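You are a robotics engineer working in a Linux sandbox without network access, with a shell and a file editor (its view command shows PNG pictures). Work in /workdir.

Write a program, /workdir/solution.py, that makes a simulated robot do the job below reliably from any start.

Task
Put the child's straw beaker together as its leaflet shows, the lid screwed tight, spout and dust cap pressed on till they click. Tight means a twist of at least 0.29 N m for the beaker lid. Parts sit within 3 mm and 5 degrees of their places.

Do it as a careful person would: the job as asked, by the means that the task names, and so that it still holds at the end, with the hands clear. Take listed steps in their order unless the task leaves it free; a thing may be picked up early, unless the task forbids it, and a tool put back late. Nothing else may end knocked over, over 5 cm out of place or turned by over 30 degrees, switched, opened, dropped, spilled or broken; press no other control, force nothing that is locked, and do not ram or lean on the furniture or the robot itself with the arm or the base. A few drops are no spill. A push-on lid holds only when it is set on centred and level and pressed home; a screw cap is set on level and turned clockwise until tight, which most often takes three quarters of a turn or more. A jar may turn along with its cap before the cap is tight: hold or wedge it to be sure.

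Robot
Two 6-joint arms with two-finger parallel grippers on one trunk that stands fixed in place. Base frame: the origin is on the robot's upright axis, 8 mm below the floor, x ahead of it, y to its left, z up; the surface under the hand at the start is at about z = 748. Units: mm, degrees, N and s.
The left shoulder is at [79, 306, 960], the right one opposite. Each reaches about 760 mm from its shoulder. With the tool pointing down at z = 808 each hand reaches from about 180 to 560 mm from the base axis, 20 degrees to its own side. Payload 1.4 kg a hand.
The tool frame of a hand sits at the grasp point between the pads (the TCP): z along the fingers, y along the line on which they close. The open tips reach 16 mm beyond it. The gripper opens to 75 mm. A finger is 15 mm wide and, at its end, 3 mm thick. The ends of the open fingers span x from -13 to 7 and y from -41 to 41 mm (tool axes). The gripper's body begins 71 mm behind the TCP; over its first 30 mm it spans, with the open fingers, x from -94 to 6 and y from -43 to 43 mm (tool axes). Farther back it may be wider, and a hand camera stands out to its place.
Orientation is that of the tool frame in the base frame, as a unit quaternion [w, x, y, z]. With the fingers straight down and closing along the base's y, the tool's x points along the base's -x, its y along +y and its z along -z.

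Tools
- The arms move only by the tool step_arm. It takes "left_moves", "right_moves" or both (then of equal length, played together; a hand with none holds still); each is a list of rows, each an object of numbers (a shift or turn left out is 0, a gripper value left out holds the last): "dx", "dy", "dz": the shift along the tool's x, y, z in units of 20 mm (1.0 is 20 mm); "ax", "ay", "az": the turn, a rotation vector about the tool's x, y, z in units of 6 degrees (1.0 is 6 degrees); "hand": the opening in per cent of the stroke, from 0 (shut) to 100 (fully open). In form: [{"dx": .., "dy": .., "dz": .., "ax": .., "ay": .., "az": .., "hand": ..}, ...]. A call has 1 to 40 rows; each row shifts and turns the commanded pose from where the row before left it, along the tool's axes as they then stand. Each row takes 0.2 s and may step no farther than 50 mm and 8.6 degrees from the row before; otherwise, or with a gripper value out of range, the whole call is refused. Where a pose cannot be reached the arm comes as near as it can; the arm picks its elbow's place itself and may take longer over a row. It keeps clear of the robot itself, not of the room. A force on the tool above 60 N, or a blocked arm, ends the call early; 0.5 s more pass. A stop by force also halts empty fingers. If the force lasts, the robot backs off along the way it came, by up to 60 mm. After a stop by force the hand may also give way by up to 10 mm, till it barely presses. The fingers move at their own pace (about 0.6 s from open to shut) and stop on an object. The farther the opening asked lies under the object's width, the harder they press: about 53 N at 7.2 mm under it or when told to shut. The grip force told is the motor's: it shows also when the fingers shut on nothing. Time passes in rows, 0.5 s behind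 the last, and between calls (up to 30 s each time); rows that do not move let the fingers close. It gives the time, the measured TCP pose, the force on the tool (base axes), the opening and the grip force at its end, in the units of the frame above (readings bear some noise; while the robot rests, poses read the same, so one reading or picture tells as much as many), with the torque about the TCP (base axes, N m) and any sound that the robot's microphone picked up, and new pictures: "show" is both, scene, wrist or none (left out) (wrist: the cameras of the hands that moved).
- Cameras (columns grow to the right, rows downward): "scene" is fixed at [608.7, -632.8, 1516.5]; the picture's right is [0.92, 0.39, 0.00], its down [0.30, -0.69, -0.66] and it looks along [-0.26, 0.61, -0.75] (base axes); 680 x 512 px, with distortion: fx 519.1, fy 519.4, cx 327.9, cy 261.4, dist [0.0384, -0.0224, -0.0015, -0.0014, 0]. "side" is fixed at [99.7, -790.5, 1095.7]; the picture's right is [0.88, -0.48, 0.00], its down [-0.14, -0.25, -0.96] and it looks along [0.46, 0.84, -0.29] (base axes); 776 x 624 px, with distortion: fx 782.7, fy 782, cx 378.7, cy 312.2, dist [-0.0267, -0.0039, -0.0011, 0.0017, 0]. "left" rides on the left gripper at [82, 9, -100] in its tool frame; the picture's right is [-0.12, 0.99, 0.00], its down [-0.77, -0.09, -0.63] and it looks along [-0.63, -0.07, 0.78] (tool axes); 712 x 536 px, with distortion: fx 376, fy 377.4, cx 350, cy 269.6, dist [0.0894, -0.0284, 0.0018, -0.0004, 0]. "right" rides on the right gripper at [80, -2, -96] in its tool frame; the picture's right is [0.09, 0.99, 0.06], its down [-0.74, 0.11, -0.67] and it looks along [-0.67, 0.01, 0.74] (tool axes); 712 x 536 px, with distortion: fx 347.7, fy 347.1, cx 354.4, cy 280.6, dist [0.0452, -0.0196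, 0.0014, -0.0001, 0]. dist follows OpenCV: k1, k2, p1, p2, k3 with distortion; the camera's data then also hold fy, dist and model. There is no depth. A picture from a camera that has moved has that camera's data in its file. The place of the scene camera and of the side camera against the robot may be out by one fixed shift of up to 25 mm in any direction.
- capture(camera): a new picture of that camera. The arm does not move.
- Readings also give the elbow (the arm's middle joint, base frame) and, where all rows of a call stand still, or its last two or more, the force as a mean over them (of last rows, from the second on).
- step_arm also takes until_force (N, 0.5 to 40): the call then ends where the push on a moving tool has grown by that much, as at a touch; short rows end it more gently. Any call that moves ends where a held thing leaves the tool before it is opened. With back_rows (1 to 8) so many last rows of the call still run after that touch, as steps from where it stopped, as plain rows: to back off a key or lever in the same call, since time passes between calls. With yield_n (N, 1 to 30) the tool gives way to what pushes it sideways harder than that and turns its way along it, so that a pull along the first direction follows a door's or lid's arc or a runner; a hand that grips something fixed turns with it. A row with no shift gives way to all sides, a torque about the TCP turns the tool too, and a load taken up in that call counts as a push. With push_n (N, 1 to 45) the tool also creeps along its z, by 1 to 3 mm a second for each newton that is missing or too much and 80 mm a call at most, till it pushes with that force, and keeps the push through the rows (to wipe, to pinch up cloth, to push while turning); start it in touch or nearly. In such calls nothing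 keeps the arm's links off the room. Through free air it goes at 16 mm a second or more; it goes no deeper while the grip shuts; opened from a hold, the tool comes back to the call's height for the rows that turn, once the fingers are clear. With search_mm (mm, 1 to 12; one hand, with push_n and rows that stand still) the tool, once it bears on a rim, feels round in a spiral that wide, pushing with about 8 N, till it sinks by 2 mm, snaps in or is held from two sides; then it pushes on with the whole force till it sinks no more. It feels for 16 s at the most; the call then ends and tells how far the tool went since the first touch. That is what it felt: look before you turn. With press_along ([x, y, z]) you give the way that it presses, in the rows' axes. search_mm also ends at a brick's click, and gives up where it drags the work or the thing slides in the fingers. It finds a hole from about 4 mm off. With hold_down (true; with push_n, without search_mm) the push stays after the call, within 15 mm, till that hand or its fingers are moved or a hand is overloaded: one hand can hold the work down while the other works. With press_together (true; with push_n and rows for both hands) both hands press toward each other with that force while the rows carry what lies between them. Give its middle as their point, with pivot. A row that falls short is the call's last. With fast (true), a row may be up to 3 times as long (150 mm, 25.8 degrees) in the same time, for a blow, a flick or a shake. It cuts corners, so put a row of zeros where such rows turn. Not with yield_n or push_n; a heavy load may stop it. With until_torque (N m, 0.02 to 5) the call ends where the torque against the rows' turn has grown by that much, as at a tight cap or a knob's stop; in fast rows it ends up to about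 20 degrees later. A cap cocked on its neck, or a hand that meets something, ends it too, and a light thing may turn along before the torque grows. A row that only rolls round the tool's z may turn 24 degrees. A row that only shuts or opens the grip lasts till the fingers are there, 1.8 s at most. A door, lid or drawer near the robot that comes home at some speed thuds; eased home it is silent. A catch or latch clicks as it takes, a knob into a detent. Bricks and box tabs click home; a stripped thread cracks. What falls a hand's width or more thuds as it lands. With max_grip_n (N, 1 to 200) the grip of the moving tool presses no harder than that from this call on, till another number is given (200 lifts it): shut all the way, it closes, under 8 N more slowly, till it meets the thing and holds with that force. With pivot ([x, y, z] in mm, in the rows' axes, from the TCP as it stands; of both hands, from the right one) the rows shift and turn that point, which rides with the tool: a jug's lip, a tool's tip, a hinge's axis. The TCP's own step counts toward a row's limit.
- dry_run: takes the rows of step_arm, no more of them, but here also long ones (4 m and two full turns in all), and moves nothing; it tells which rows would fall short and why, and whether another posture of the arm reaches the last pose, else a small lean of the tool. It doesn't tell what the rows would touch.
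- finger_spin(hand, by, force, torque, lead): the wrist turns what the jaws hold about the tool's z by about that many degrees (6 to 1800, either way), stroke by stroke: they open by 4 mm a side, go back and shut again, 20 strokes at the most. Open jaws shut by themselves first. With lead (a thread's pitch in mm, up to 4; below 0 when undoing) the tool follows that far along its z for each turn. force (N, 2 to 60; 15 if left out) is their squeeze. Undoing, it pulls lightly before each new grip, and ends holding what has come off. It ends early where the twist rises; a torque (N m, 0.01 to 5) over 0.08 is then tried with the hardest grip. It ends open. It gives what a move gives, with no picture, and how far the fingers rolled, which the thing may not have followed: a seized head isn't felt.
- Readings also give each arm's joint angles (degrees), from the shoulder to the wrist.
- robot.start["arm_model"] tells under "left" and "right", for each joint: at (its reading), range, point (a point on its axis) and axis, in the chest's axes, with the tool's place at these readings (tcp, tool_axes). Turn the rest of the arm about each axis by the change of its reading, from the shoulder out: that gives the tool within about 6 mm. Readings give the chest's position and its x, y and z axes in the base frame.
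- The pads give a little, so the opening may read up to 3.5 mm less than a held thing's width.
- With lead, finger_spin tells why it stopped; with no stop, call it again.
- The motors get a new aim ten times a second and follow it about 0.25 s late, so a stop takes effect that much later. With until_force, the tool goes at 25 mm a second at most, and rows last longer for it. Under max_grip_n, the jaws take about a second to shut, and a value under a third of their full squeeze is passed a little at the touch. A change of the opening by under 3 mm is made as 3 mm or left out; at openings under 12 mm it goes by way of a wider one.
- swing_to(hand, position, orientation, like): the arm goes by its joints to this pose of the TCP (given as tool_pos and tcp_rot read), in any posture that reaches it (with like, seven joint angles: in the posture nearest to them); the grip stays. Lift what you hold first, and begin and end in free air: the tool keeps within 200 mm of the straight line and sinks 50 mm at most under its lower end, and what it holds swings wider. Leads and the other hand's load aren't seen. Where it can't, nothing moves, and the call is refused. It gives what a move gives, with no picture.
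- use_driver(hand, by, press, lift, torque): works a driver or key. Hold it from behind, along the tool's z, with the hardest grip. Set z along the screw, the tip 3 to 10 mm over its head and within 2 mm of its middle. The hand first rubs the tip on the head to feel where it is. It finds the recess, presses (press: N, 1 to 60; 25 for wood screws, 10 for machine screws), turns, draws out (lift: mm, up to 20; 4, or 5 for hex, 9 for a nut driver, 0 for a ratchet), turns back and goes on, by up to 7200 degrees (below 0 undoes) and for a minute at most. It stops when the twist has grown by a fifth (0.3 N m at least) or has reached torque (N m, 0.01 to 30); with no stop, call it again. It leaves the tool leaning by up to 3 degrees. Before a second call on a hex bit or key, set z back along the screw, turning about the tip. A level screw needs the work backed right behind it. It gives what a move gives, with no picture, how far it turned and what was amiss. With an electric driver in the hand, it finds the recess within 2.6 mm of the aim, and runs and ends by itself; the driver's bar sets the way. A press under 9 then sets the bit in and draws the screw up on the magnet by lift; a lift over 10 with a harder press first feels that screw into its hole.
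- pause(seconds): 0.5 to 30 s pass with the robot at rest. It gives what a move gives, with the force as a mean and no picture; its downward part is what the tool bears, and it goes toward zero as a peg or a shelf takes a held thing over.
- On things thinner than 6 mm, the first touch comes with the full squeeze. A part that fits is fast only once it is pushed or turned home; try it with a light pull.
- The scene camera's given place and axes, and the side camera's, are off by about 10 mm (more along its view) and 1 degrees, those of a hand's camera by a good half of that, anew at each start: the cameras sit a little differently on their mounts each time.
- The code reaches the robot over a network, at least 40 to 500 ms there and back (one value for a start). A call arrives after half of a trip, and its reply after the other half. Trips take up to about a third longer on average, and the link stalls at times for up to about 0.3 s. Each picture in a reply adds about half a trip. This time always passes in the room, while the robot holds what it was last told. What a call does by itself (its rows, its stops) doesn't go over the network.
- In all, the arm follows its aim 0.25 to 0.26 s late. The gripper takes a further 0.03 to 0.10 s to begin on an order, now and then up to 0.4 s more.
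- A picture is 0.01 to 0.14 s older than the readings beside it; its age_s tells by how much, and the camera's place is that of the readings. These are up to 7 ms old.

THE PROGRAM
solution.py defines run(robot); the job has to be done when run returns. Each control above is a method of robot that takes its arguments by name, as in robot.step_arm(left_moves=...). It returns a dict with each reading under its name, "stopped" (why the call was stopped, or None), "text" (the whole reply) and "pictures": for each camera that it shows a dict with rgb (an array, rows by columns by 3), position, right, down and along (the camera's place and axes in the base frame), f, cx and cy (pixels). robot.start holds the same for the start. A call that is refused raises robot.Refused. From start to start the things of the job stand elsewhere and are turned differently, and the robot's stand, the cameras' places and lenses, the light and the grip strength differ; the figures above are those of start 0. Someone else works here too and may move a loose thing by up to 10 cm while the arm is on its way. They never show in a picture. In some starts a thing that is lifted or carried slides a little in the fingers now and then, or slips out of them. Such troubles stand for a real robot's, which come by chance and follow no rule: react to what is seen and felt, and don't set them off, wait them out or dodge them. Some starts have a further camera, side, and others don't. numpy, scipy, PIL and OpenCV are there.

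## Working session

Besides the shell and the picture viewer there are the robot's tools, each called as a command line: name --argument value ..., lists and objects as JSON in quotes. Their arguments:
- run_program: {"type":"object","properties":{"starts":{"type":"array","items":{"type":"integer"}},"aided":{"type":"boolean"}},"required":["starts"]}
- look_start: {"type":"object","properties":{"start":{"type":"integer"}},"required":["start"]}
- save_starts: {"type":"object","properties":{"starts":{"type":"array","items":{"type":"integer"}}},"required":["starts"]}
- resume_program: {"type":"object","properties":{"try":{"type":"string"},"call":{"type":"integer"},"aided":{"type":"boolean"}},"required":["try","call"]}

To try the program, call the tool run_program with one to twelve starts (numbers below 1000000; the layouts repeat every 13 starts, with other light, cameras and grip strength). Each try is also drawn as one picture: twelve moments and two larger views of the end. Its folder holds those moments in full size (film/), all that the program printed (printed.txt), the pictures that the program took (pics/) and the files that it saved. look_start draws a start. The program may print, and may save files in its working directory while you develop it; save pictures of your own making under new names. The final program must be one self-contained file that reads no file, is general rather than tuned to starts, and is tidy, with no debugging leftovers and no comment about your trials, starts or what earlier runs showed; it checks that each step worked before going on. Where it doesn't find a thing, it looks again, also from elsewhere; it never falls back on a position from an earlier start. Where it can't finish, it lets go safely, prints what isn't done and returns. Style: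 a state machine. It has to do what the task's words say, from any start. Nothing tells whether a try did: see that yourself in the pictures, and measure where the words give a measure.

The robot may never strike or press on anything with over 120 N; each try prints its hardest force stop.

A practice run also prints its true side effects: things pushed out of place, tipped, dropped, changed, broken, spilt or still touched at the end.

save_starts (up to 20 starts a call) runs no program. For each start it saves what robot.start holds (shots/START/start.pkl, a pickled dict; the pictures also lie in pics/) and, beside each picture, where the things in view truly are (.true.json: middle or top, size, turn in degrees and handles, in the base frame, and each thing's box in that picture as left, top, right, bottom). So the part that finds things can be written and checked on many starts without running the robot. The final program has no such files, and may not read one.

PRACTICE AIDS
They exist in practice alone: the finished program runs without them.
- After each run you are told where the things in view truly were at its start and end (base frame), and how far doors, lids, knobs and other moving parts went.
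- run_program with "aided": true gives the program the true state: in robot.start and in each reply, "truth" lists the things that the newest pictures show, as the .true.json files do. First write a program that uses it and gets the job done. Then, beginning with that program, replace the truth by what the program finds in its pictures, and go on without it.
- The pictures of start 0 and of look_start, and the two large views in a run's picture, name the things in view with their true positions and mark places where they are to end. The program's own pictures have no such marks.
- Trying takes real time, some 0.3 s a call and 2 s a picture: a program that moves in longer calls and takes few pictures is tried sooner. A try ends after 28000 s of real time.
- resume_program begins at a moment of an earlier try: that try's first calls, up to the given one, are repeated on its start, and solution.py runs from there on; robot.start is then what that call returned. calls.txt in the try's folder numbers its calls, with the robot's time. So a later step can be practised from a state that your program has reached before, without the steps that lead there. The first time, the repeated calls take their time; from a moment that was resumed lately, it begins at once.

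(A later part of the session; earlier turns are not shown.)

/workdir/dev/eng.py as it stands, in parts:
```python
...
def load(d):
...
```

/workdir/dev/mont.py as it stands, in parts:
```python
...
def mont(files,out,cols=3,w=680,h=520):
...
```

View /workdir/start0/pics/000_scene.png

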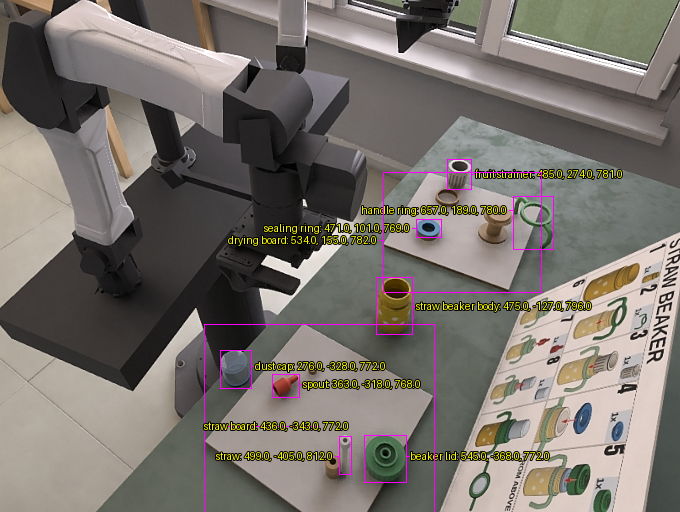

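```bash
cd /workdir && cat dev/eng.py && cat dev/lst.py && cat dev/e2.py | head -120 && cat shots/0/pics/000_scene.true.json | head -60
```

```text
import numpy as np, cv2, pickle, time
from scipy.spatial.transform import Rotation as Rot
from kin import rv,q2R,DOWN,IDX,Kin
def unit(v): return v/(np.linalg.norm(v,axis=-1,keepdims=True)+1e-12)
def logR(R): return Rot.from_matrix(R).as_rotvec()
class Lathe:
    def __init__(s,prof,creases=(),at=(0,0),clear=False):
        s.p=np.array(prof,float); s.at=np.array([at[0],at[1],0.]); s.creases=creases; s.clear=clear
        vi=[];an=[]
        for i in range(1,len(s.p)-1):
            n=int(12+1.3*s.p[i,0]); vi+=[i]*n; an+=list((np.arange(n)+.37*i)*2*np.pi/n)
        s.vi=np.array(vi);an=np.array(an);s.rad=np.c_[np.cos(an),np.sin(an),0*an]
        si=[];fr=[];sg=[]
        for i in range(len(s.p)-1):
            n=int(abs(s.p[i+1,1]-s.p[i,1])/3.5)
            for g in(1,-1): si+=[i]*n;fr+=list((np.arange(n)+.5)/max(n,1));sg+=[g]*n
        s.si=np.array(si,int);s.fr=np.array(fr);s.sg=np.array(sg)
    def edges(s,eye):
        e=eye-s.at;d=np.diff(s.p,axis=0);nr=unit(np.c_[d[:,1],-d[:,0]]);Z=np.array([0,0,1.])
        P=s.rad*s.p[s.vi,:1]+Z*s.p[s.vi,1:];T=np.cross(Z,s.rad)
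        n1=s.rad*nr[s.vi-1,:1]+Z*nr[s.vi-1,1:];n2=s.rad*nr[s.vi,:1]+Z*nr[s.vi,1:]
        f1=((e-P)*n1).sum(1)>0;f2=((e-P)*n2).sum(1)>0
        cvx=(d[:-1,0]*d[1:,1]-d[:-1,1]*d[1:,0]>0)[s.vi-1]
        cr=np.isin(s.vi,s.creases)
        ok=(cvx&(f1!=f2))|(cr&((f1&f2)|s.clear))
        rz=s.p[s.si]+d[s.si]*s.fr[:,None];n=nr[s.si]
        c=(n[:,0]*rz[:,0]+n[:,1]*(rz[:,1]-e[2]))/(n[:,0]*np.hypot(e[0],e[1])+1e-9)
        a=np.arctan2(e[1],e[0])+s.sg*np.arccos(np.clip(c,-1,1));rad=np.c_[np.cos(a),np.sin(a),0*a]
        P2=rad*rz[:,:1]+Z*rz[:,1:];T2=unit(rad*d[s.si,:1]+Z*d[s.si,1:])
        return np.r_[P,P2]+s.at,np.r_[T,T2],np.r_[ok,(np.abs(c)<.98)&(n[:,0]>0)]
    def blocks(s,eye,P):
        if s.clear: return np.zeros(len(P),bool)
        o=P-s.at;v=unit(eye-P)
        r0,z0,r1,z1=s.p[:-1,0],s.p[:-1,1],s.p[1:,0],s.p[1:,1]
        dz=z1-z0;dz=np.where(np.abs(dz)<1e-3,1e-3,dz);k=(r1-r0)/dz
        ro=r0-.15*np.sign(dz)+k*(o[:,2:]-z0);rd=k*v[:,2:]
        A=(v[:,:2]**2).sum(1)[:,None]-rd*rd;B=(o[:,:2]*v[:,:2]).sum(1)[:,None]-ro*rd;C=(o[:,:2]**2).sum(1)[:,None]-ro*ro
        D=B*B-A*C;sq=np.sqrt(np.maximum(D,0));hit=np.zeros(len(P),bool)
        for g in(1,-1):
            t=(-B+g*sq)/(A+1e-12);f=(o[:,2:]+t*v[:,2:]-z0)/dz
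            hit|=((D>0)&(t>1.)&(f>=0)&(f<=1)).any(1)
        return hit
class Tube:
    def __init__(s,pts,r,sg):
        s.p=pts;s.r=r;s.sg=sg;si=[];fr=[]
        for i in range(len(pts)-1):
            n=int(np.linalg.norm(pts[i+1]-pts[i])/3)+1;si+=[i]*n;fr+=list((np.arange(n)+.5)/n)
        s.si=np.array(si);s.fr=np.array(fr)
    def c(s):
        p=np.c_[s.p[:,0]*s.sg,0*s.p[:,0],s.p[:,1]];d=np.diff(p,axis=0)
        return p[s.si]+d[s.si]*s.fr[:,None],unit(d[s.si])
    def edges(s,eye):
        c,t=s.c();n=unit(np.cross(t,eye-c))*s.r
        ok=np.abs((unit(eye-c)*t).sum(1))<.93
        return np.r_[c+n,c-n],np.r_[t,t],np.r_[ok,ok]
    def blocks(s,eye,P):
        c,_=s.c();v=unit(eye-P);w=c[None]-P[:,None];t=(w*v[:,None]).sum(2)
        return ((t>-1)&((w*w).sum(2)-t*t<(s.r-.4)**2)).any(1)
class Plate:
    def __init__(s,half,z): s.p=np.array([half,z],float)
    def edges(s,eye):
        f=np.linspace(-.97,.97,40);P=[];T=[]
        for k in range(4):
            R=rv([0,0,k*np.pi/2]);P.append(np.c_[f*s.p[0],0*f+s.p[0],0*f+s.p[1]]@R.T);T.append(np.tile(R[:,0],(40,1)))
        return np.vstack(P),np.vstack(T),np.ones(160,bool)
    def blocks(s,eye,P): return np.zeros(len(P),bool)
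HP=np.array([[31,54],[47,53],[56.5,42],[56.5,14],[50,3]],float);HR=np.array([4.7])
SH={
'straw beaker body':[Lathe([[0,0],[27.5,0],[29,1.5],[29,73],[28,74],[24.3,74],[24.3,97.5],[23.8,98],[21,98],[21,74],[0,73]],creases=(8,))],
'handle ring':[Lathe([[28,51],[31,51],[31,58],[30.3,58.7],[25.5,58.7],[25.5,51],[28,51]],creases=()),Tube(HP,HR,1),Tube(HP,HR,-1)],
'fruit strainer':[Lathe([[0,0],[17,0],[20,4],[20,49],[24.2,49],[24.2,51.3],[17,51.3],[17,4],[0,4]],creases=(6,))],
'sealing ring':[Lathe([[14,0],[16,0],[16,6],[24.2,6],[24.2,9.4],[23.6,10],[13,10],[13,0],[14,0]],creases=(6,))],
'straw':[Lathe([[0,0],[2.5,0],[4,3],[4,105],[7.5,105],[7.5,113],[5.5,115],[2.7,115],[2.7,100],[0,100]],creases=(7,))],
'beaker lid':[Lathe([[0,21],[25,21],[25,0],[29.6,0],[29.8,23],[28.5,24.5],[19,24.5],[19,30.5],[15.8,30.5],[15.8,24.5],[7.5,24.5],[7.5,31.4],[4.7,31.4],[4.7,22],[0,22]],creases=(8,12))],
'spout':[Lathe([[0,18],[9,18],[9,0],[11.85,0],[11.85,19],[5,26],[5,39.5],[3,42],[0,42]],creases=(2,))],
'dust cap':[Lathe([[21,0],[22.2,0],[22.2,3],[20,3],[20,0],[21,0]]),Lathe([[20,3],[22,3],[22,45],[18,49],[0,49]],creases=(2,),clear=True)],
'straw board':[Plate(130,8),Lathe([[0,8],[7.5,8],[7.5,15],[6.5,17],[0,17]],at=(-60,-60)),Lathe([[0,8],[11,8],[11,47],[10,48],[4.7,48],[4.7,10],[0,10]],creases=(4,),at=(60,60))],
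'drying board':[Plate(130,8),Lathe([[0,8],[29,8],[29,14],[14,14],[14,57],[29,57],[29,62],[24.3,62],[24.3,66],[22.5,68],[0,68]],at=(0,60)),
  Lathe([[23,8],[26,8],[26,17],[25,18],[21,18],[21,8],[23,8]],creases=(4,),at=(-60,-60)),Lathe([[19,8],[22,8],[22,21],[21,22],[17,22],[17,8],[19,8]],creases=(4,),at=(60,-60))],
}
import os
if os.path.exists('/workdir/dev/shape.pk'):
    for n,L in pickle.load(open('/workdir/dev/shape.pk','rb')).items():
        for x,p in zip(SH[n],L):
            if x.p.shape==p[0].shape:
                x.p[...]=p[0]
                if p[1] is not None: x.r[...]=p[1]
class Thing:
    def __init__(s,name,R,t): s.name=name;s.R=R;s.t=np.array(t,float);s.sh=SH[name]
    def edges(s,eye,sc):
        e=s.R.T@(eye-s.t)/sc;E=[x.edges(e) for x in s.sh]
        return np.vstack([x[0] for x in E])@s.R.T*sc+s.t,np.vstack([x[1] for x in E])@s.R.T,np.concatenate([x[2] for x in E])
    def blocks(s,eye,P,sc):
        e=s.R.T@(eye-s.t)/sc;Q=(P-s.t)@s.R/sc
        return np.any([x.blocks(e,Q) for x in s.sh],0)
FING=np.array([[7,-1,18],[7,5,18],[-8,-1,18],[-8,5,18],[-20,-1,-10],[8,32,-62],[8,32,-80],[8,-1,-80],[-94,-1,-68],[-94,30,-68]],float)
class View:
    def __init__(s,pic,r=None,h=None):
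        s.K=np.array([[pic['f'],0,pic['cx']],[0,pic['fy'],pic['cy']],[0,0,1]]);H,W=pic['rgb'].shape[:2]
        mx,my=cv2.initUndistortRectifyMap(s.K,np.array(pic['dist']),None,s.K,(W,H),cv2.CV_32FC1)
        s.rgb=cv2.remap(pic['rgb'],mx,my,cv2.INTER_CUBIC,borderMode=cv2.BORDER_REPLICATE)
        s.free=((mx>2)&(my>2)&(mx<W-3)&(my<H-3)).astype(np.uint8)
        s.R=Rot.from_matrix(np.c_[pic['right'],pic['down'],pic['along']]).as_matrix();s.t=np.array(pic['position'],float)
        s.R0=s.R.copy();s.t0=s.t.copy();s.h=h
        if h:
            s.tR=q2R(r[h+'_tcp_rot']);s.tp=np.array(r[h+'_tool_pos']);s.q=np.radians(np.array(r[h+'_joint angles'])[IDX]);s.w=r[h+'_width']
            for g in(1,-1):
                uv,z=s.proj(((FING+[0,s.w/2,0])*[1,g,1])@s.tR.T+s.tp)
                cv2.fillConvexPoly(s.free,cv2.convexHull(uv.astype(np.int32)),0)
            uv,z=s.proj(np.array([[x,y,z] for x in(-94,8) for y in(-60,60) for z in(-68,-100)])@s.tR.T+s.tp)
            cv2.fillConvexPoly(s.free,cv2.convexHull(uv.astype(np.int32)),0)
            s.free=cv2.erode(s.free,np.ones((21,21),np.uint8))
    def proj(s,P):
        c=(P-s.t)@s.R;z=np.maximum(c[...,2],1)
        return c[...,:2]/z[...,None]*[s.K[0,0],s.K[1,1]]+s.K[:2,2],c[...,2]
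    def seen(s,uv,z):
        H,W=s.free.shape;ok=(z>20)&(uv[:,0]>3)&(uv[:,1]>3)&(uv[:,0]<W-4)&(uv[:,1]<H-4)
        ok[ok]=s.free[uv[ok,1].astype(int),uv[ok,0].astype(int)]>0;return ok
    def normals(s,P,T):
        uv,z=s.proj(P);t=unit(s.proj(P+T*.1)[0]-uv);return uv,np.c_[-t[:,1],t[:,0]],z
    def probe(s,uv,n,sig):
        L=np.ceil(2.5*sig)+2;t=np.arange(-L,L+.01,.5);tg=np.c_[n[:,1],-n[:,0]]
        pr=0
        for k in(-1.2,0,1.2):
            m=((uv+k*tg)[:,None]+t[None,:,None]*n[:,None]).astype(np.float32)
            pr=pr+cv2.remap(s.rgb,m[...,0],m[...,1],cv2.INTER_LINEAR,borderMode=cv2.BORDER_REPLICATE).astype(np.float32)/3
        pr=cv2.GaussianBlur(pr,(7,1),1.2)@MIX
        g=np.linalg.norm(pr[:,2:]-pr[:,:-2],axis=2);t=t[2:-2]
        a,b,c=g[:,:-2],g[:,1:-1],g[:,2:]
        rel=b/(pr[:,2:-2,0]+30)
        sc=np.where((b>=a)&(b>c)&(rel>.012),rel/(rel+.06),0)*np.exp(-.5*(t/(sig*1.3))**2)
        j=sc.argmax(1);i=np.arange(len(j));a,b,c=a[i,j],b[i,j],c[i,j]
        off=t[j]+.25*(a-c)/(a-2*b+c-1e-9);rel=rel[i,j]
        good=sc[i,j]>0
        return np.where(good,off,0),good*rel/(rel+.03)
MIX=np.array([[.33,.34,.33],[.8,-.8,0],[-.4,-.4,.8]],np.float32).T
def visible(v,th,things,sc):
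    P,T,ok=th.edges(v.t,sc);uv,z=v.proj(P);ok=ok&v.seen(uv,z)
    for o in things:
        if not ok.any(): break
        if o is not th and 'board' not in o.name and 'board' not in th.name and np.linalg.norm(np.cross(unit(th.t-v.t),o.t-v.t))>170: continue
        ok[ok]=~o.blocks(v.t,P[ok],sc)
    return P,T,ok
def draw(v,things,sc,k=2):
    im=cv2.resize(v.rgb[...,::-1],None,fx=k,fy=k,interpolation=cv2.INTER_CUBIC)
    for th in things:
        P,T,ok=visible(v,th,things,sc)
        for u in (v.proj(P[ok])[0]+.5)*k-.5: cv2.circle(im,(int(u[0]*16),int(u[1]*16)),20,(255,0,255),-1,cv2.LINE_AA,4)
    return im
def coarse(v,things,sc,rad=50):
    U=[];N=[]
    for th in things:
        P,T,ok=visible(v,th,things,sc);uv,n,z=v.normals(P[ok],T[ok]);U.append(uv);N.append(n)
    U=np.vstack(U);N=np.vstack(N)
    if len(U)<60: return 0
    f=cv2.GaussianBlur(cv2.resize(v.rgb,None,fx=.5,fy=.5,interpolation=cv2.INTER_AREA).astype(np.float32),(0,0),.8)@MIX
    gx=cv2.Sobel(f,-1,1,0)/8;gy=cv2.Sobel(f,-1,0,1)/8;den=(gx*gx+gy*gy).sum(2)+(.03*(f[...,0]+30))**2
    r=rad//2;pad=r+40
    M=[np.pad(cv2.GaussianBlur((((gx*np.cos(a)+gy*np.sin(a))**2).sum(2)/den)**3,(0,0),1),pad) for a in np.arange(12)*np.pi/12]
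    best=(0,);c=U.mean(0)
    for ro in np.radians(np.arange(-6,6.1,1.5)):
      for zo in (.96,.98,1,1.02,1.04):
        A=zo*np.array([[np.cos(ro),-np.sin(ro)],[np.sin(ro),np.cos(ro)]]);u=np.round(((U-c)@A.T+c-.5)/2).astype(int)+pad
        b=np.round((np.arctan2(N[:,1],N[:,0])+ro)*12/np.pi).astype(int)%12
        S=sum(M[k][y-r:y+r+1,x-r:x+r+1] for (x,y),k in zip(u[::2],b[::2]))/len(u)*2
        if S.max()>best[0]:
            y,x=np.unravel_index(S.argmax(),S.shape);best=(S.max(),(U-c)@A.T+c+2*np.array([x-r,y-r]))
    Ki=np.linalg.inv(v.K);a=unit(np.c_[U,np.ones(len(U))]@Ki.T);b=unit(np.c_[best[1],np.ones(len(U))]@Ki.T)
    v.R=v.R@Rot.align_vectors(a,b)[0].as_matrix()
    return best[0]
def rows(v,th,things,sc,sig):
    P,T,ok=visible(v,th,things,sc)
    if ok.sum()<3: return None
    P=P[ok];uv,n,z=v.normals(P,T[ok]);off,w=v.probe(uv,n,sig)
    f=np.array([v.K[0,0],v.K[1,1]])
    G=(np.c_[n*f,-(n*(uv-v.K[:2,2])).sum(1)]/z[:,None])@v.R.T
    w=w/(1+(off/(.6*sig))**2)**2/max(.5,sig*.5)**2
    return P,G,off,w,ok
def fitcam(v,things,sc,sigs=(6,5,4,3,2,1.5,1,1)):
    for sig in sigs:
        L=np.diag([1/15**2]*3+[1/.1**2]*3);H=L.copy();b=-L@np.r_[v.t-v.t0,logR(v.R@v.R0.T)];O=[];W=[]
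        for th in things:
            r=rows(v,th,things,sc,sig)
            if r is None: continue
            P,G,off,w,ok=r;J=-np.c_[G,np.cross(P-v.t,G)];H+=J.T@(J*w[:,None]);b+=J.T@(w*off);O.append(off);W.append(w)
        if not O: return 0,0
        d=np.linalg.solve(H,b);v.t=v.t+d[:3];v.R=rv(d[3:])@v.R
    O=np.concatenate(O);W=np.concatenate(W);v.H=H-L;v.q_in=((np.abs(O)<1)&(W>0)).mean();v.n=len(O)
    return v.q_in,len(O)
HT={'straw beaker body':98,'handle ring':58.7,'fruit strainer':51.3,'sealing ring':10,'straw':115,'beaker lid':31.4,'spout':42,'dust cap':49}
def load(d):
    log=pickle.load(open(d+'/log.pkl','rb'));st=log[0][1];T={}
    for e in log:
        for t in e[-1].get('truth',[]): T.setdefault(t['name'],t)
    sc=T['straw board']['size'][0]/260;things=[]
    for n,t in T.items():
        if 'leaf' in n: continue
        R=rv([0,0,np.radians(t['yaw'])]);c=np.array(t['centre'])
        if t['tilt']>1: continue
        things.append(Thing(n,R,c-[0,0,t['size'][2]/2]))
    V=[];r=st
    for e in log:
        if 'left_tool_pos' in e[-1]: r=e[-1]
        for k,p in e[-1].get('pictures',{}).items(): V.append(View(p,r,k if k in('left','right') else None))
    st={k:x for k,x in st.items() if k!='pictures'}
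    return V,things,sc,T,st
import json,glob,sys,os,pickle
def truth(s):
    T={}
    for f in glob.glob(f'/workdir/shots/{s}/pics/*.true.json'):
        for t in json.load(open(f))['things']: T[t['name']]=t
    return T
if __name__=='__main__':
  for s in sorted(int(x) for x in os.listdir('shots')):
    if len(sys.argv)>1 and s<int(sys.argv[1]): continue
    try: d=pickle.load(open(f'shots/{s}/start.pkl','rb'))
    except: continue
    print('start',s,d['left_tool_pos'],d['right_tool_pos'],{k:(v['position'].tolist(),v['rgb'].shape[:2],v['f']) for k,v in d['pictures'].items() if k in('scene','side')})
    for n,t in truth(s).items(): print('   ',n.ljust(18),t['centre'],t['size'],t['yaw'],t['tilt'],t['foot_top_z'],{k:v for k,v in t.items() if k not in('name','centre','size','yaw','tilt','foot_top_z','box')})
def run(robot):
    log=[('start',robot.start)]
    K={h:Kin(robot.start,h) for h in('left','right')}
    T={t['name']:t for t in robot.start['truth']}
    def call(n,**k):
        try: r=getattr(robot,n)(**k)
        except robot.Refused as e:
            print('refused',n,e); return None
        log.append((n,k,r))
        if r.get('stopped'): print(r['stopped'])
        return r
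    cmd={h:(np.array(robot.start[h+'_tool_pos']),q2R(robot.start[h+'_tcp_rot'])) for h in K}
    def go(h,way,show='wrist',hand=100):
        rows=[]
        for p,R in way:
            p0,R0=cmd[h]; w=Rot.from_matrix(R0.T@R).as_rotvec()
            n=int(max(np.linalg.norm(p-p0)/40,np.degrees(np.linalg.norm(w))/8))+1
            for i in range(n):
                d=(R0@rv(w*i/n)).T@(p-p0)/n/20; a=np.degrees(w)/n/6
                rows.append(dict(dx=d[0],dy=d[1],dz=d[2],ax=a[0],ay=a[1],az=a[2],hand=hand))
            cmd[h]=(p,R)
        rows+= [dict(dx=0)]*2
        while rows:
            r=call('step_arm',**{h+'_moves':rows[:40]},show=show if len(rows)<=40 else 'none'); rows=rows[40:]
        e=np.array(r[h+'_tool_pos'])-p
        if np.linalg.norm(e)>8: print(h,'off',e.round(1))
    HP=np.array([[x,y,16] for x in(-13,7) for y in(-41,0,41)]+[[x,y,-71] for x in(-94,-44,6) for y in(-70,0,70)]+[[-50,y,-30] for y in(-50,0,50)]+[[82,0,-80]],float)
    z0=T['straw beaker body']['foot_top_z'][0]
    def free(p,R):
        P=HP@R.T+p
        if P[:,2].min()<z0+35: return False
        for n,t in T.items():
            rad=max(t['size'][:2])/2+(0 if 'board' in n else 35)
            m=np.linalg.norm(P[:,:2]-t['centre'][:2],axis=1)<rad
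            if m.any() and P[m,2].min()<t['foot_top_z'][1]+(5 if 'board' in n else 20): return False
        return P[:,0].max()<690
    rng=np.random.default_rng(1)
    for h,sg in(('left',1),('right',-1)):
        for name,t in T.items():
            c=np.array(t['centre'])
            if 'body' not in name and (c[1]-T['straw beaker body']['centre'][1])*sg<0: continue
            n=0
            for k in range(1500):
                az=np.degrees(np.arctan2(c[1]-sg*300,c[0]-60))
                R=tool(az+rng.uniform(-70,70),rng.uniform(-20,45),rng.uniform(-30,30))
                far='board' in name
                dz=rng.uniform(150,250) if far else rng.uniform(10,70)+k*.05
                p=c-R@[82-(dz+100)*rng.uniform(.3,.65),rng.uniform(-10,10),dz]
                if not free(p,R): continue
                q,e=K[h].ik(p,R)
                if e>1 or q[3]>1.45 or q[2]<.4: continue
                pu=p.copy();pu[2]=max(p[2],z0+170)
                q,e=K[h].ik(pu,R)
                if e>1 or q[3]>1.5: continue
                p0,R0=cmd[h];p0=p0.copy();p0[2]=max(p0[2],z0+170)
                go(h,[(p0,R0),(pu,R),(p,R)]); n+=1
                if n>=(10 if far else 5): break
            print(h,name,n)
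        p0,R0=cmd[h];p0=p0.copy();p0[2]=max(p0[2],z0+170)
        go(h,[(p0,R0),(np.array([300.,sg*400,1000]),DOWN)])
    for h,o,sg in(('left','right',1),('right','left',-1)):
        go(o,[(np.array([330.,-sg*200,1010]),tool(sg*75,55))])
        for roll in(-90,-45,0,45,90,135):
            for w in(100,0):
                go(h,[(np.array([370.,sg*30,960]),tool(-sg*roll,0))],show='none',hand=w)
                call('capture',camera=o)
        go(h,[(np.array([300.,sg*400,1000]),DOWN)])
        go(o,[(np.array([300.,-sg*400,1000]),DOWN)])
    pickle.dump(log,open('log.pkl','wb'))
{"time_s": 0.0, "things": [{"name": "straw beaker body", "centre": [475.0, -127.0, 796.0], "size": [56.0, 56.0, 95.0], "yaw": 126.0, "tilt": 0, "foot_top_z": [748.0, 844.0], "box": [376, 277, 412, 334]}, {"name": "handle ring", "centre": [657.0, 189.0, 780.0], "size": [119.0, 60.0, 57.0], "yaw": -46.0, "tilt": 5, "foot_top_z": [747.0, 813.0], "box": [513, 196, 553, 249]}, {"name": "fruit strainer", "centre": [485.0, 274.0, 781.0], "size": [47.0, 47.0, 50.0], "yaw": -95.0, "tilt": 0, "foot_top_z": [756.0, 806.0], "box": [447, 159, 471, 189]}, {"name": "sealing ring", "centre": [471.0, 101.0, 769.0], "size": [47.0, 47.0, 10.0], "yaw": 69.0, "tilt": 0, "foot_top_z": [764.0, 774.0], "box": [416, 219, 441, 237]}, {"name": "straw", "centre": [499.0, -405.0, 812.0], "size": [15.0, 15.0, 112.0], "yaw": -123.0, "tilt": 0, "foot_top_z": [756.0, 868.0], "box": [339, 436, 351, 474]}, {"name": "beaker lid", "centre": [545.0, -368.0, 772.0], "size": [58.0, 58.0, 31.0], "yaw": 174.0, "tilt": 0, "foot_top_z": [756.0, 787.0], "box": [364, 435, 406, 482]}, {"name": "spout", "centre": [363.0, -318.0, 768.0], "size": [23.0, 23.0, 41.0], "yaw": -29.0, "tilt": 90, "foot_top_z": [752.0, 784.0], "box": [272, 374, 299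, 397]}, {"name": "dust cap", "centre": [276.0, -328.0, 772.0], "size": [43.0, 43.0, 48.0], "yaw": 77.0, "tilt": 0, "foot_top_z": [748.0, 796.0], "box": [220, 350, 251, 388]}, {"name": "straw board", "centre": [436.0, -343.0, 772.0], "size": [253.0, 253.0, 47.0], "yaw": -100.0, "tilt": 0, "foot_top_z": [748.0, 795.0], "box": [204, 324, 434, 529]}, {"name": "drying board", "centre": [534.0, 155.0, 782.0], "size": [253.0, 253.0, 66.0], "yaw": -95.0, "tilt": 0, "foot_top_z": [748.0, 815.0], "box": [383, 172, 541, 292]}]}
```

```bash
cd /workdir && cat dev/col.py && cat dev/mont.py && python3 dev/mont.py v/all_scene.png 5 400 300 $(for s in 0 14 2 3 4 5 6 7 8 9 10 11 12 13 15 16 17 18 19; do echo shots/$s/pics/000_scene.png; done)
```

```text
import sys,os,json,pickle,cv2,numpy as np
np.set_printoptions(precision=2,suppress=True,linewidth=200)
S={}
for s in sorted(os.listdir('shots')):
    for c in('scene','side','left','right'):
        f=f'shots/{s}/pics/000_{c}'
        if not os.path.exists(f+'.true.json'): continue
        im=cv2.GaussianBlur(cv2.imread(f+'.png')[...,::-1].astype(np.float32),(0,0),.8);T=json.load(open(f+'.true.json'))['things']
        def px(t,k=0):
            l,tp,r,b=t['box'];w,h=r-l,b-tp;return im[max(0,int(tp+k*h)):max(0,int(b-k*h)),max(0,int(l+k*w)):max(0,int(r-k*w))].reshape(-1,3)
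        B=[px(t) for t in T if 'board' in t['name']]
        if not B: continue
        B=np.vstack(B);y=B.sum(1);wh=np.median(B[y>np.percentile(y,75)],0)
        S.setdefault('white',[]).append(np.r_[np.log(wh[[0,2]]/wh[1]),wh.mean()/255,0,0])
        for t in T:
            p=px(t,0 if 'board' in t['name'] else .1)/wh+.04
            if len(p)<50: continue
            u=np.log(p[:,0]/p[:,1]);v=np.log(p[:,2]/p[:,1]);n=t['name']
            k={'straw beaker body':-v,'handle ring':-u-v,'beaker lid':-u-v,'spout':u,'sealing ring':v-u,'dust cap':v-u}.get(n)
            if 'board' in n: k=-u-v;n='table'
            if k is None: continue
            lo,hi={'handle ring':(90,98),'dust cap':(30,70),'table':(75,90)}.get(n,(65,90));m=(k>=np.percentile(k,lo))&(k<=np.percentile(k,hi))
            a,b=np.median(u[m]),np.median(v[m]);S.setdefault(n,[]).append([a,b,np.median(p[m].mean(1)),np.degrees(np.arctan2(b,a))%360 if n!='spout' else np.degrees(np.arctan2(b,a)),np.hypot(a,b)])
for n,L in S.items(): print(n,len(L),*np.percentile(L,[3,15,50,85,97],axis=0).T)
import cv2,sys,numpy as np
def mont(files,out,cols=3,w=680,h=520):
    ims=[]
    for f in files:
        im=cv2.imread(f) if isinstance(f,str) else f
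        if im is None: continue
        s=min(w/im.shape[1],h/im.shape[0])
        im=cv2.resize(im,None,fx=s,fy=s,interpolation=cv2.INTER_AREA if s<1 else cv2.INTER_CUBIC)
        c=np.zeros((h,w,3),np.uint8); c[:min(h,im.shape[0]),:min(w,im.shape[1])]=im[:h,:w]
        if isinstance(f,str): cv2.putText(c,f[-40:],(4,14),0,0.45,(0,255,255),1)
        ims.append(c)
    while len(ims)%cols: ims.append(np.zeros((h,w,3),np.uint8))
    cv2.imwrite(out,np.vstack([np.hstack(ims[i:i+cols]) for i in range(0,len(ims),cols)]))
if __name__=='__main__':
    mont(sys.argv[5:],sys.argv[1],int(sys.argv[2]),int(sys.argv[3]),int(sys.argv[4]))
```

View /workdir/v/all_scene.png

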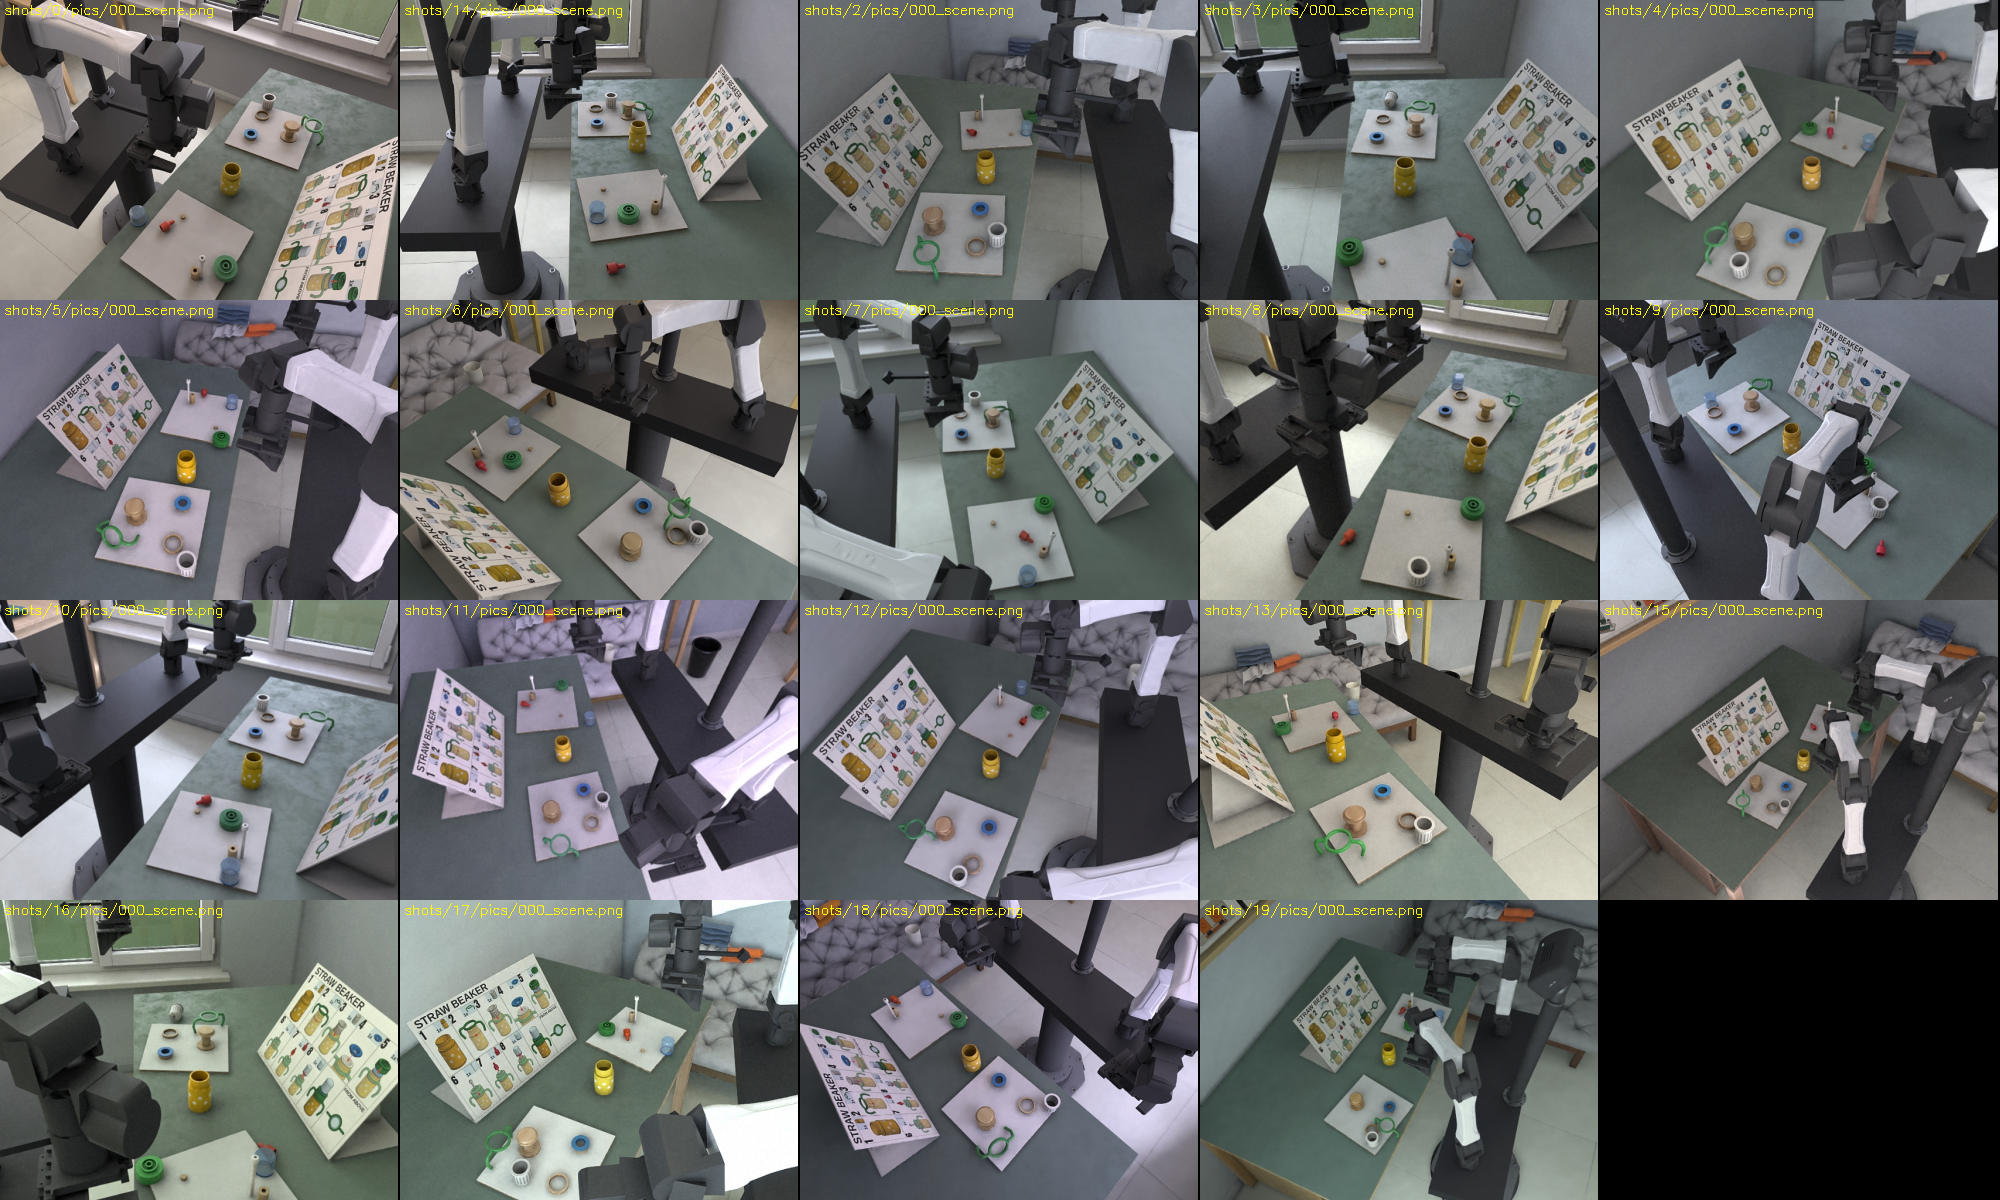

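```bash
cd /workdir && sed -i "s/T=json.load(open(f+'.true.json'))\['things'\]/T=[t for t in json.load(open(f+'.true.json'))['things'] if 'box' in t]/" dev/col.py && python3 dev/col.py; ls runs/004_start9/pics | head -5; ls runs/004_start9/pics | wc -l; python3 dev/mont.py v/m1.png 4 500 376 $(ls runs/004_start9/pics/*.png | awk 'NR%5==0' | head -16)
```

```text
white 74 [-0.07 -0.05  0.    0.06  0.09] [-0.09 -0.06 -0.01  0.05  0.1 ] [0.54 0.59 0.68 0.75 0.81] [0. 0. 0. 0. 0.] [0. 0. 0. 0. 0.]
straw beaker body 69 [0.1  0.14 0.19 0.24 0.3 ] [-1.83 -1.51 -1.13 -0.88 -0.59] [0.34 0.44 0.55 0.72 0.8 ] [274.99 276.67 278.99 284.3  288.72] [0.61 0.9  1.14 1.52 1.84]
handle ring 62 [-0.71 -0.62 -0.51 -0.4  -0.31] [-0.57 -0.5  -0.41 -0.32 -0.25] [0.38 0.42 0.49 0.57 0.66] [211.13 213.54 218.04 222.42 225.39] [0.43 0.52 0.66 0.78 0.92]
sealing ring 67 [-0.62 -0.54 -0.44 -0.35 -0.31] [0.25 0.29 0.34 0.41 0.46] [0.36 0.49 0.63 0.77 0.93] [129.5  133.48 142.15 148.17 151.47] [0.46 0.49 0.55 0.67 0.71]
beaker lid 63 [-0.82 -0.75 -0.64 -0.53 -0.34] [-0.68 -0.65 -0.49 -0.39 -0.27] [0.31 0.33 0.39 0.45 0.5 ] [210.94 213.3  219.02 223.25 225.1 ] [0.43 0.68 0.83 0.97 1.06]
spout 61 [0.42 0.74 0.86 0.95 1.05] [-0.48 -0.36 -0.11  0.07  0.17] [0.24 0.39 0.49 0.55 0.62] [-29.43 -22.6   -7.38   4.32   9.24] [0.43 0.75 0.89 0.99 1.06]
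dust cap 61 [-0.17 -0.16 -0.14 -0.11 -0.09] [0.08 0.1  0.13 0.17 0.19] [0.56 0.61 0.7  0.82 0.89] [124.82 129.52 136.08 142.46 147.34] [0.12 0.16 0.2  0.23 0.24]
table 128 [-0.13 -0.12 -0.1  -0.07  0.1 ] [-0.32 -0.08 -0.06 -0.03 -0.02] [0.46 0.51 0.59 0.68 0.77] [187.41 198.31 210.29 221.74 283.66] [0.07 0.1  0.12 0.14 0.34]
000_left.json
000_left.png
000_right.json
000_right.png
000_scene.json
202
```

View /workdir/v/m1.png

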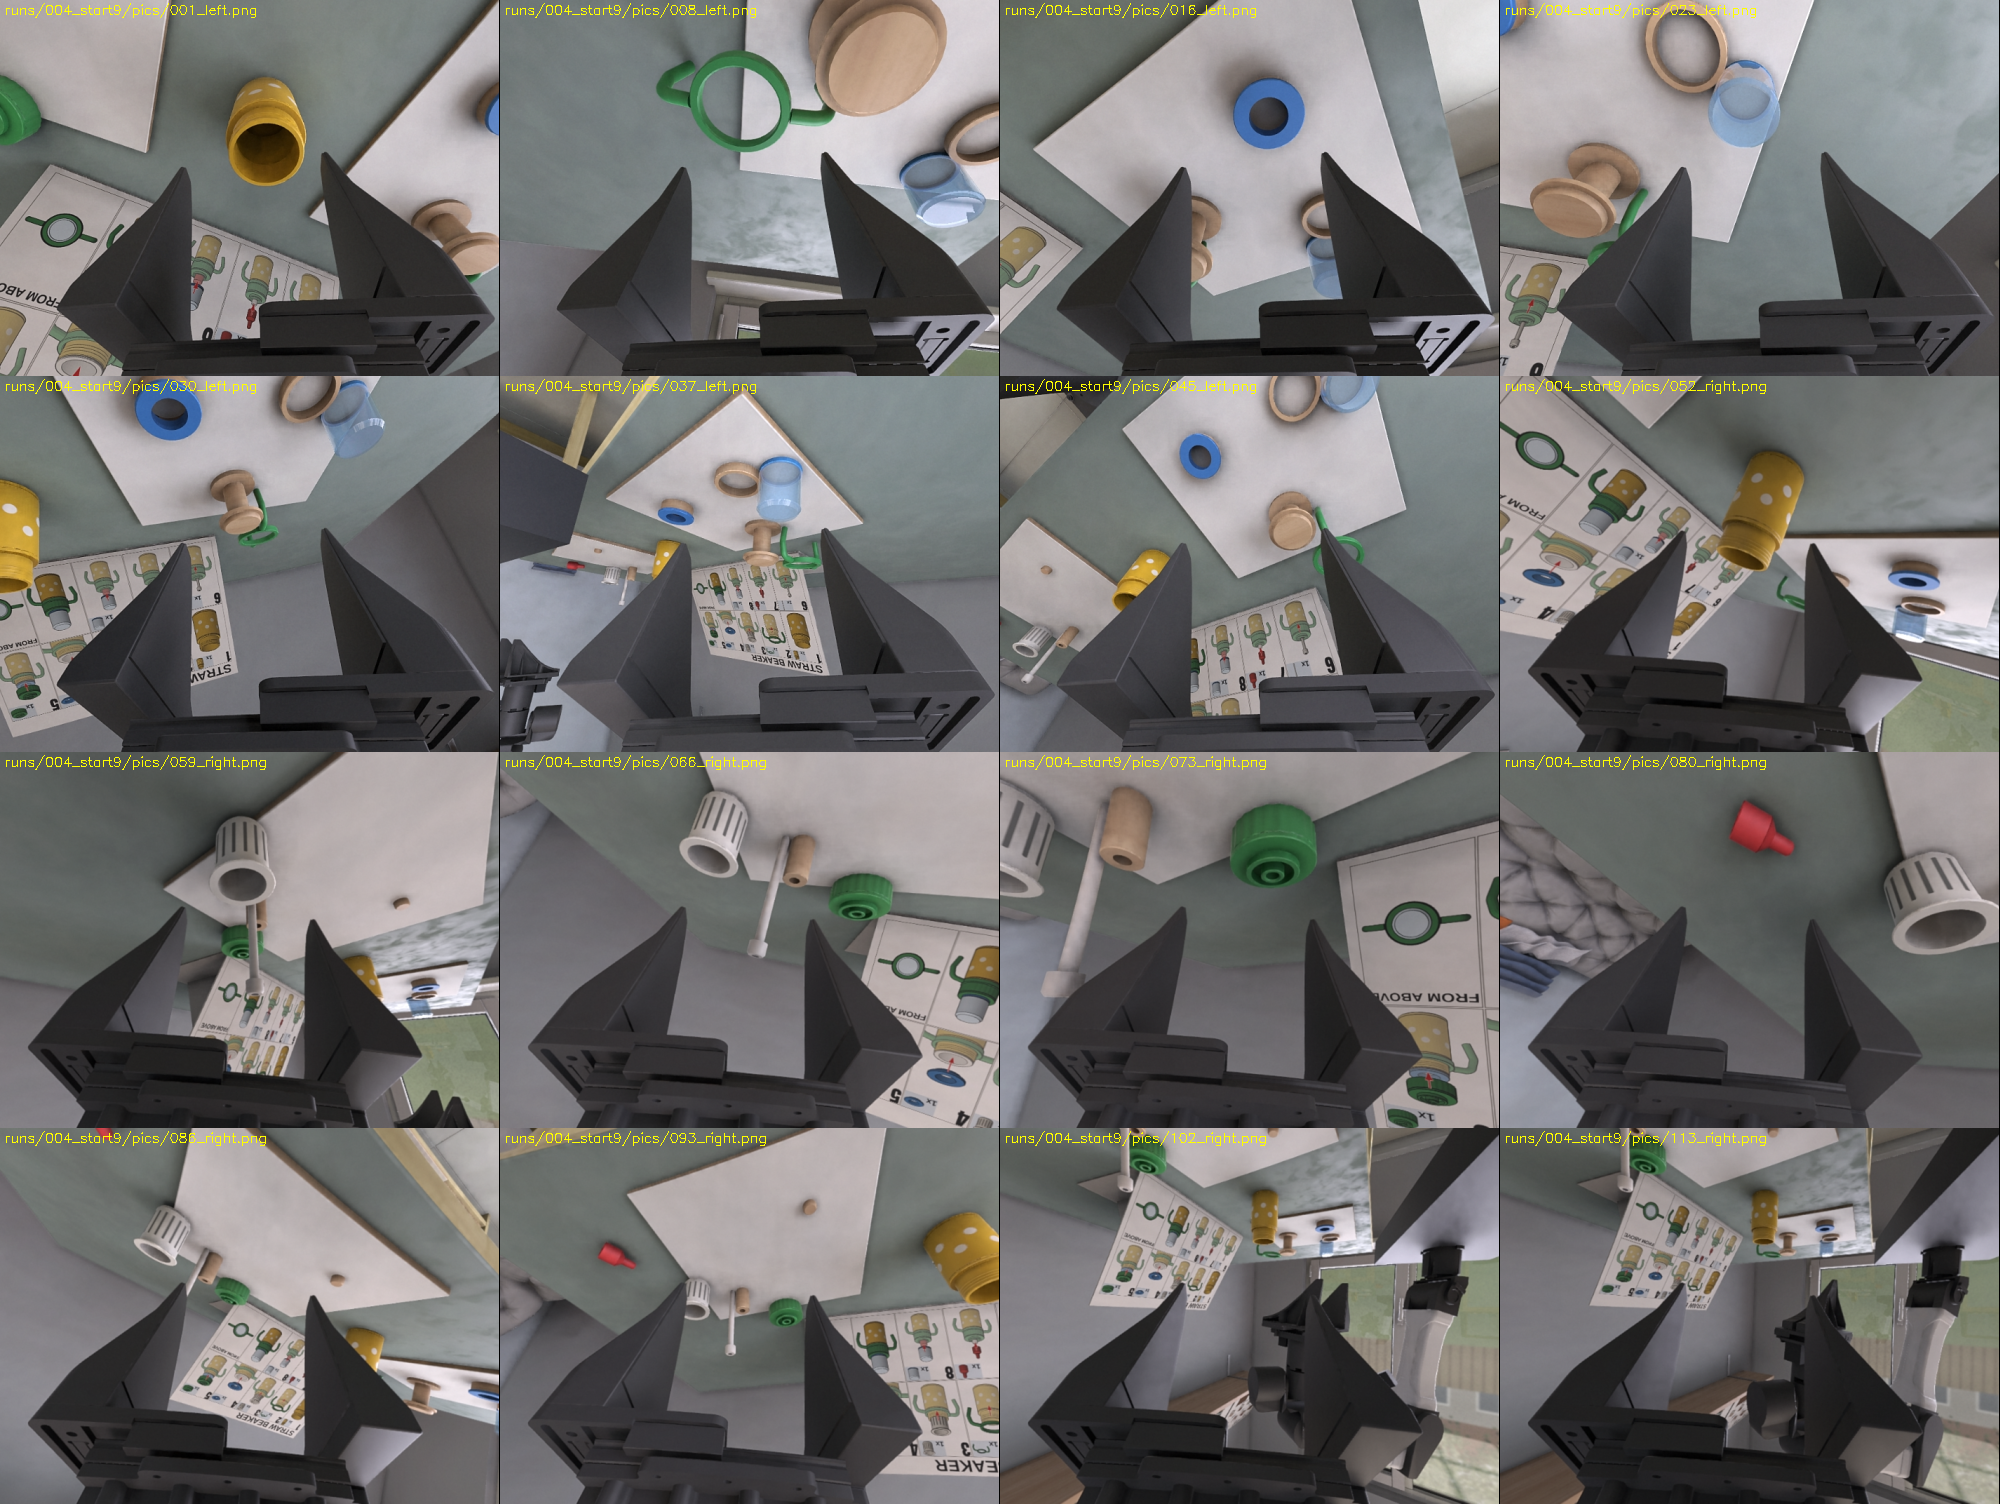

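```bash
cd /workdir && cat dev/kin.py | head -60; python3 - <<'E'
import pickle
log=pickle.load(open('runs/003_start0/log.pkl','rb'))
for e in log[1:9]: print(e[0],{k:(v if not isinstance(v,list) else len(v)) for k,v in e[1].items()},list(e[2].get('pictures',{})),e[2].get('left_width'))
print(log[2][2]['text'])
print({k:v for k,v in log[2][2].items() if k not in('pictures','text','truth')})
E
```

```text
import numpy as np, pickle, time
from scipy.spatial.transform import Rotation as Rot
def rv(v): return Rot.from_rotvec(v).as_matrix()
def q2R(q): return Rot.from_quat([q[1],q[2],q[3],q[0]]).as_matrix()
def R2q(R):
    q=Rot.from_matrix(R).as_quat(); return [float(q[3]),float(q[0]),float(q[1]),float(q[2])]
DOWN=np.diag([-1.,1,-1])
def tool(az,tilt,roll=0):
    return rv([0,0,np.radians(az)])@rv([0,-np.radians(tilt),0])@DOWN@rv([0,0,np.radians(roll)])
IDX=[0,1,3,4,5,6]
class Kin:
    def __init__(s,start,h):
        m=start['arm_model'][h]; C=np.array(start['chest axes']).T; c=np.array(start['chest position'])
        s.at=np.radians(np.array(m['at'])[IDX]); s.rng=np.radians(np.array(m['range'])[IDX])
        s.pt=np.array(m['point'])[IDX]@C.T+c; s.ax=np.array(m['axis'])[IDX]@C.T
        s.ax/=np.linalg.norm(s.ax,axis=1)[:,None]
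        s.p0=C@np.array(m['tcp'])+c; s.R0=Rot.from_matrix(C@np.array(m['tool_axes']).T).as_matrix()
    def fk(s,q,full=False):
        R=np.eye(3);t=np.zeros(3);P=[];A=[]
        for i in range(6):
            P.append(R@s.pt[i]+t);A.append(R@s.ax[i])
            Ri=rv(s.ax[i]*(q[i]-s.at[i])); t=t+R@(s.pt[i]-Ri@s.pt[i]); R=R@Ri
        if full: return R@s.p0+t,R@s.R0,np.array(P),np.array(A)
        return R@s.p0+t,R@s.R0
    def ik(s,p,R,q=None):
        q=s.at.copy() if q is None else q.copy()
        for it in range(60):
            pp,RR,P,A=s.fk(q,True)
            e=np.r_[p-pp,200*Rot.from_matrix(R@RR.T).as_rotvec()]
            if np.linalg.norm(e)<.05: break
            J=np.vstack([np.cross(A,pp-P).T,200*A.T])
            dq=np.linalg.solve(J.T@J+30*np.eye(6),J.T@e)
            q=np.clip(q+dq*min(1,.4/np.abs(dq).max()),s.rng[:,0],s.rng[:,1])
        return q,np.linalg.norm(e)
step_arm {'right_moves': 1} [] 74.9
step_arm {'right_moves': 1} [] 74.9
step_arm {'right_moves': 1} [] 74.9
step_arm {'right_moves': 1} [] 74.9
step_arm {'right_moves': 1} [] 74.9
step_arm {'right_moves': 1} [] 74.9
step_arm {'right_moves': 1} [] 74.9
step_arm {'right_moves': 1} [] 74.9
time: 2.1
left_tool_pos: [303.5, 397.4, 998.6]
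left_tcp_rot: [0.002, -0.003, 1.0, 0.006]
left_ft_force: [1.0, -0.3, -0.2]
left_mean force: [0.15, 0.24, 0.3]
left_moment: [-0.01, -0.02, 0.02]
left_width: 74.9
left_grip_force: 0.0
left_joint angles: [-18.4, 6.7, 0.0, 93.3, 79.7, 90.6, -18.2]
left_elbow: [107.9, 316.0, 1222.2]
right_tool_pos: [312.2, -278.2, 998.1]
right_tcp_rot: [0.004, -0.001, 1.0, 0.005]
right_ft_force: [-0.5, -0.2, 0.3]
right_mean force: [0.19, -0.13, -0.05]
right_moment: [0.02, -0.01, 0.01]
right_width: 74.9
right_grip_force: 0.1
right_joint angles: [3.9, 5.0, 0.0, 95.2, 79.3, 89.5, 3.8]
right_elbow: [103.0, -296.8, 1223.1]
right joints allow a turn about the tool's z of: [120.0, -130.0]
chest position: [-0.0, 0.0, 959.9]
chest axes: [[1.0, 0.0, 0.0], [0.0, 1.0, 0.0], [0.0, 0.0, 1.0]]
{'stopped': None, 'time': 2.1, 'left_tool_pos': [303.5, 397.4, 998.6], 'left_tcp_rot': [0.002, -0.003, 1.0, 0.006], 'left_ft_force': [1.0, -0.3, -0.2], 'left_mean force': [0.15, 0.24, 0.3], 'left_moment': [-0.01, -0.02, 0.02], 'left_width': 74.9, 'left_grip_force': 0.0, 'left_joint angles': [-18.4, 6.7, 0.0, 93.3, 79.7, 90.6, -18.2], 'left_elbow': [107.9, 316.0, 1222.2], 'right_tool_pos': [312.2, -278.2, 998.1], 'right_tcp_rot': [0.004, -0.001, 1.0, 0.005], 'right_ft_force': [-0.5, -0.2, 0.3], 'right_mean force': [0.19, -0.13, -0.05], 'right_moment': [0.02, -0.01, 0.01], 'right_width': 74.9, 'right_grip_force': 0.1, 'right_joint angles': [3.9, 5.0, 0.0, 95.2, 79.3, 89.5, 3.8], 'right_elbow': [103.0, -296.8, 1223.1], "right joints allow a turn about the tool's z of": [120.0, -130.0], 'chest position': [-0.0, 0.0, 959.9], 'chest axes': [[1.0, 0.0, 0.0], [0.0, 1.0, 0.0], [0.0, 0.0, 1.0]]}
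```

```bash
cd /workdir && ls runs/004_start9/pics/*.png | tail -26 | tr '\n' ' '; python3 - <<'E'
import sys,glob,cv2
sys.path.insert(0,'dev')
from mont import mont
F=sorted(glob.glob('runs/004_start9/pics/*.png'))[-24:]
mont([F[i] for i in (4,6,8,16,18,20)]+['shots/0/pics/000_side.png','shots/3/pics/000_side.png','shots/8/pics/000_side.png'],'v/m1.png',3,600,450)
E
```

```text
runs/004_start9/pics/104_right.png runs/004_start9/pics/106_right.png runs/004_start9/pics/108_right.png runs/004_start9/pics/111_right.png runs/004_start9/pics/113_right.png runs/004_start9/pics/115_right.png runs/004_start9/pics/117_right.png runs/004_start9/pics/119_right.png runs/004_start9/pics/121_right.png runs/004_start9/pics/122_left.png runs/004_start9/pics/124_right.png runs/004_start9/pics/125_left.png runs/004_start9/pics/127_left.png runs/004_start9/pics/129_left.png runs/004_start9/pics/131_left.png runs/004_start9/pics/134_left.png runs/004_start9/pics/136_left.png runs/004_start9/pics/138_left.png runs/004_start9/pics/140_left.png runs/004_start9/pics/142_left.png runs/004_start9/pics/144_left.png runs/004_start9/pics/147_left.png runs/004_start9/pics/149_left.png runs/004_start9/pics/151_left.png runs/004_start9/pics/152_right.png runs/004_start9/pics/153_left.png 
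```

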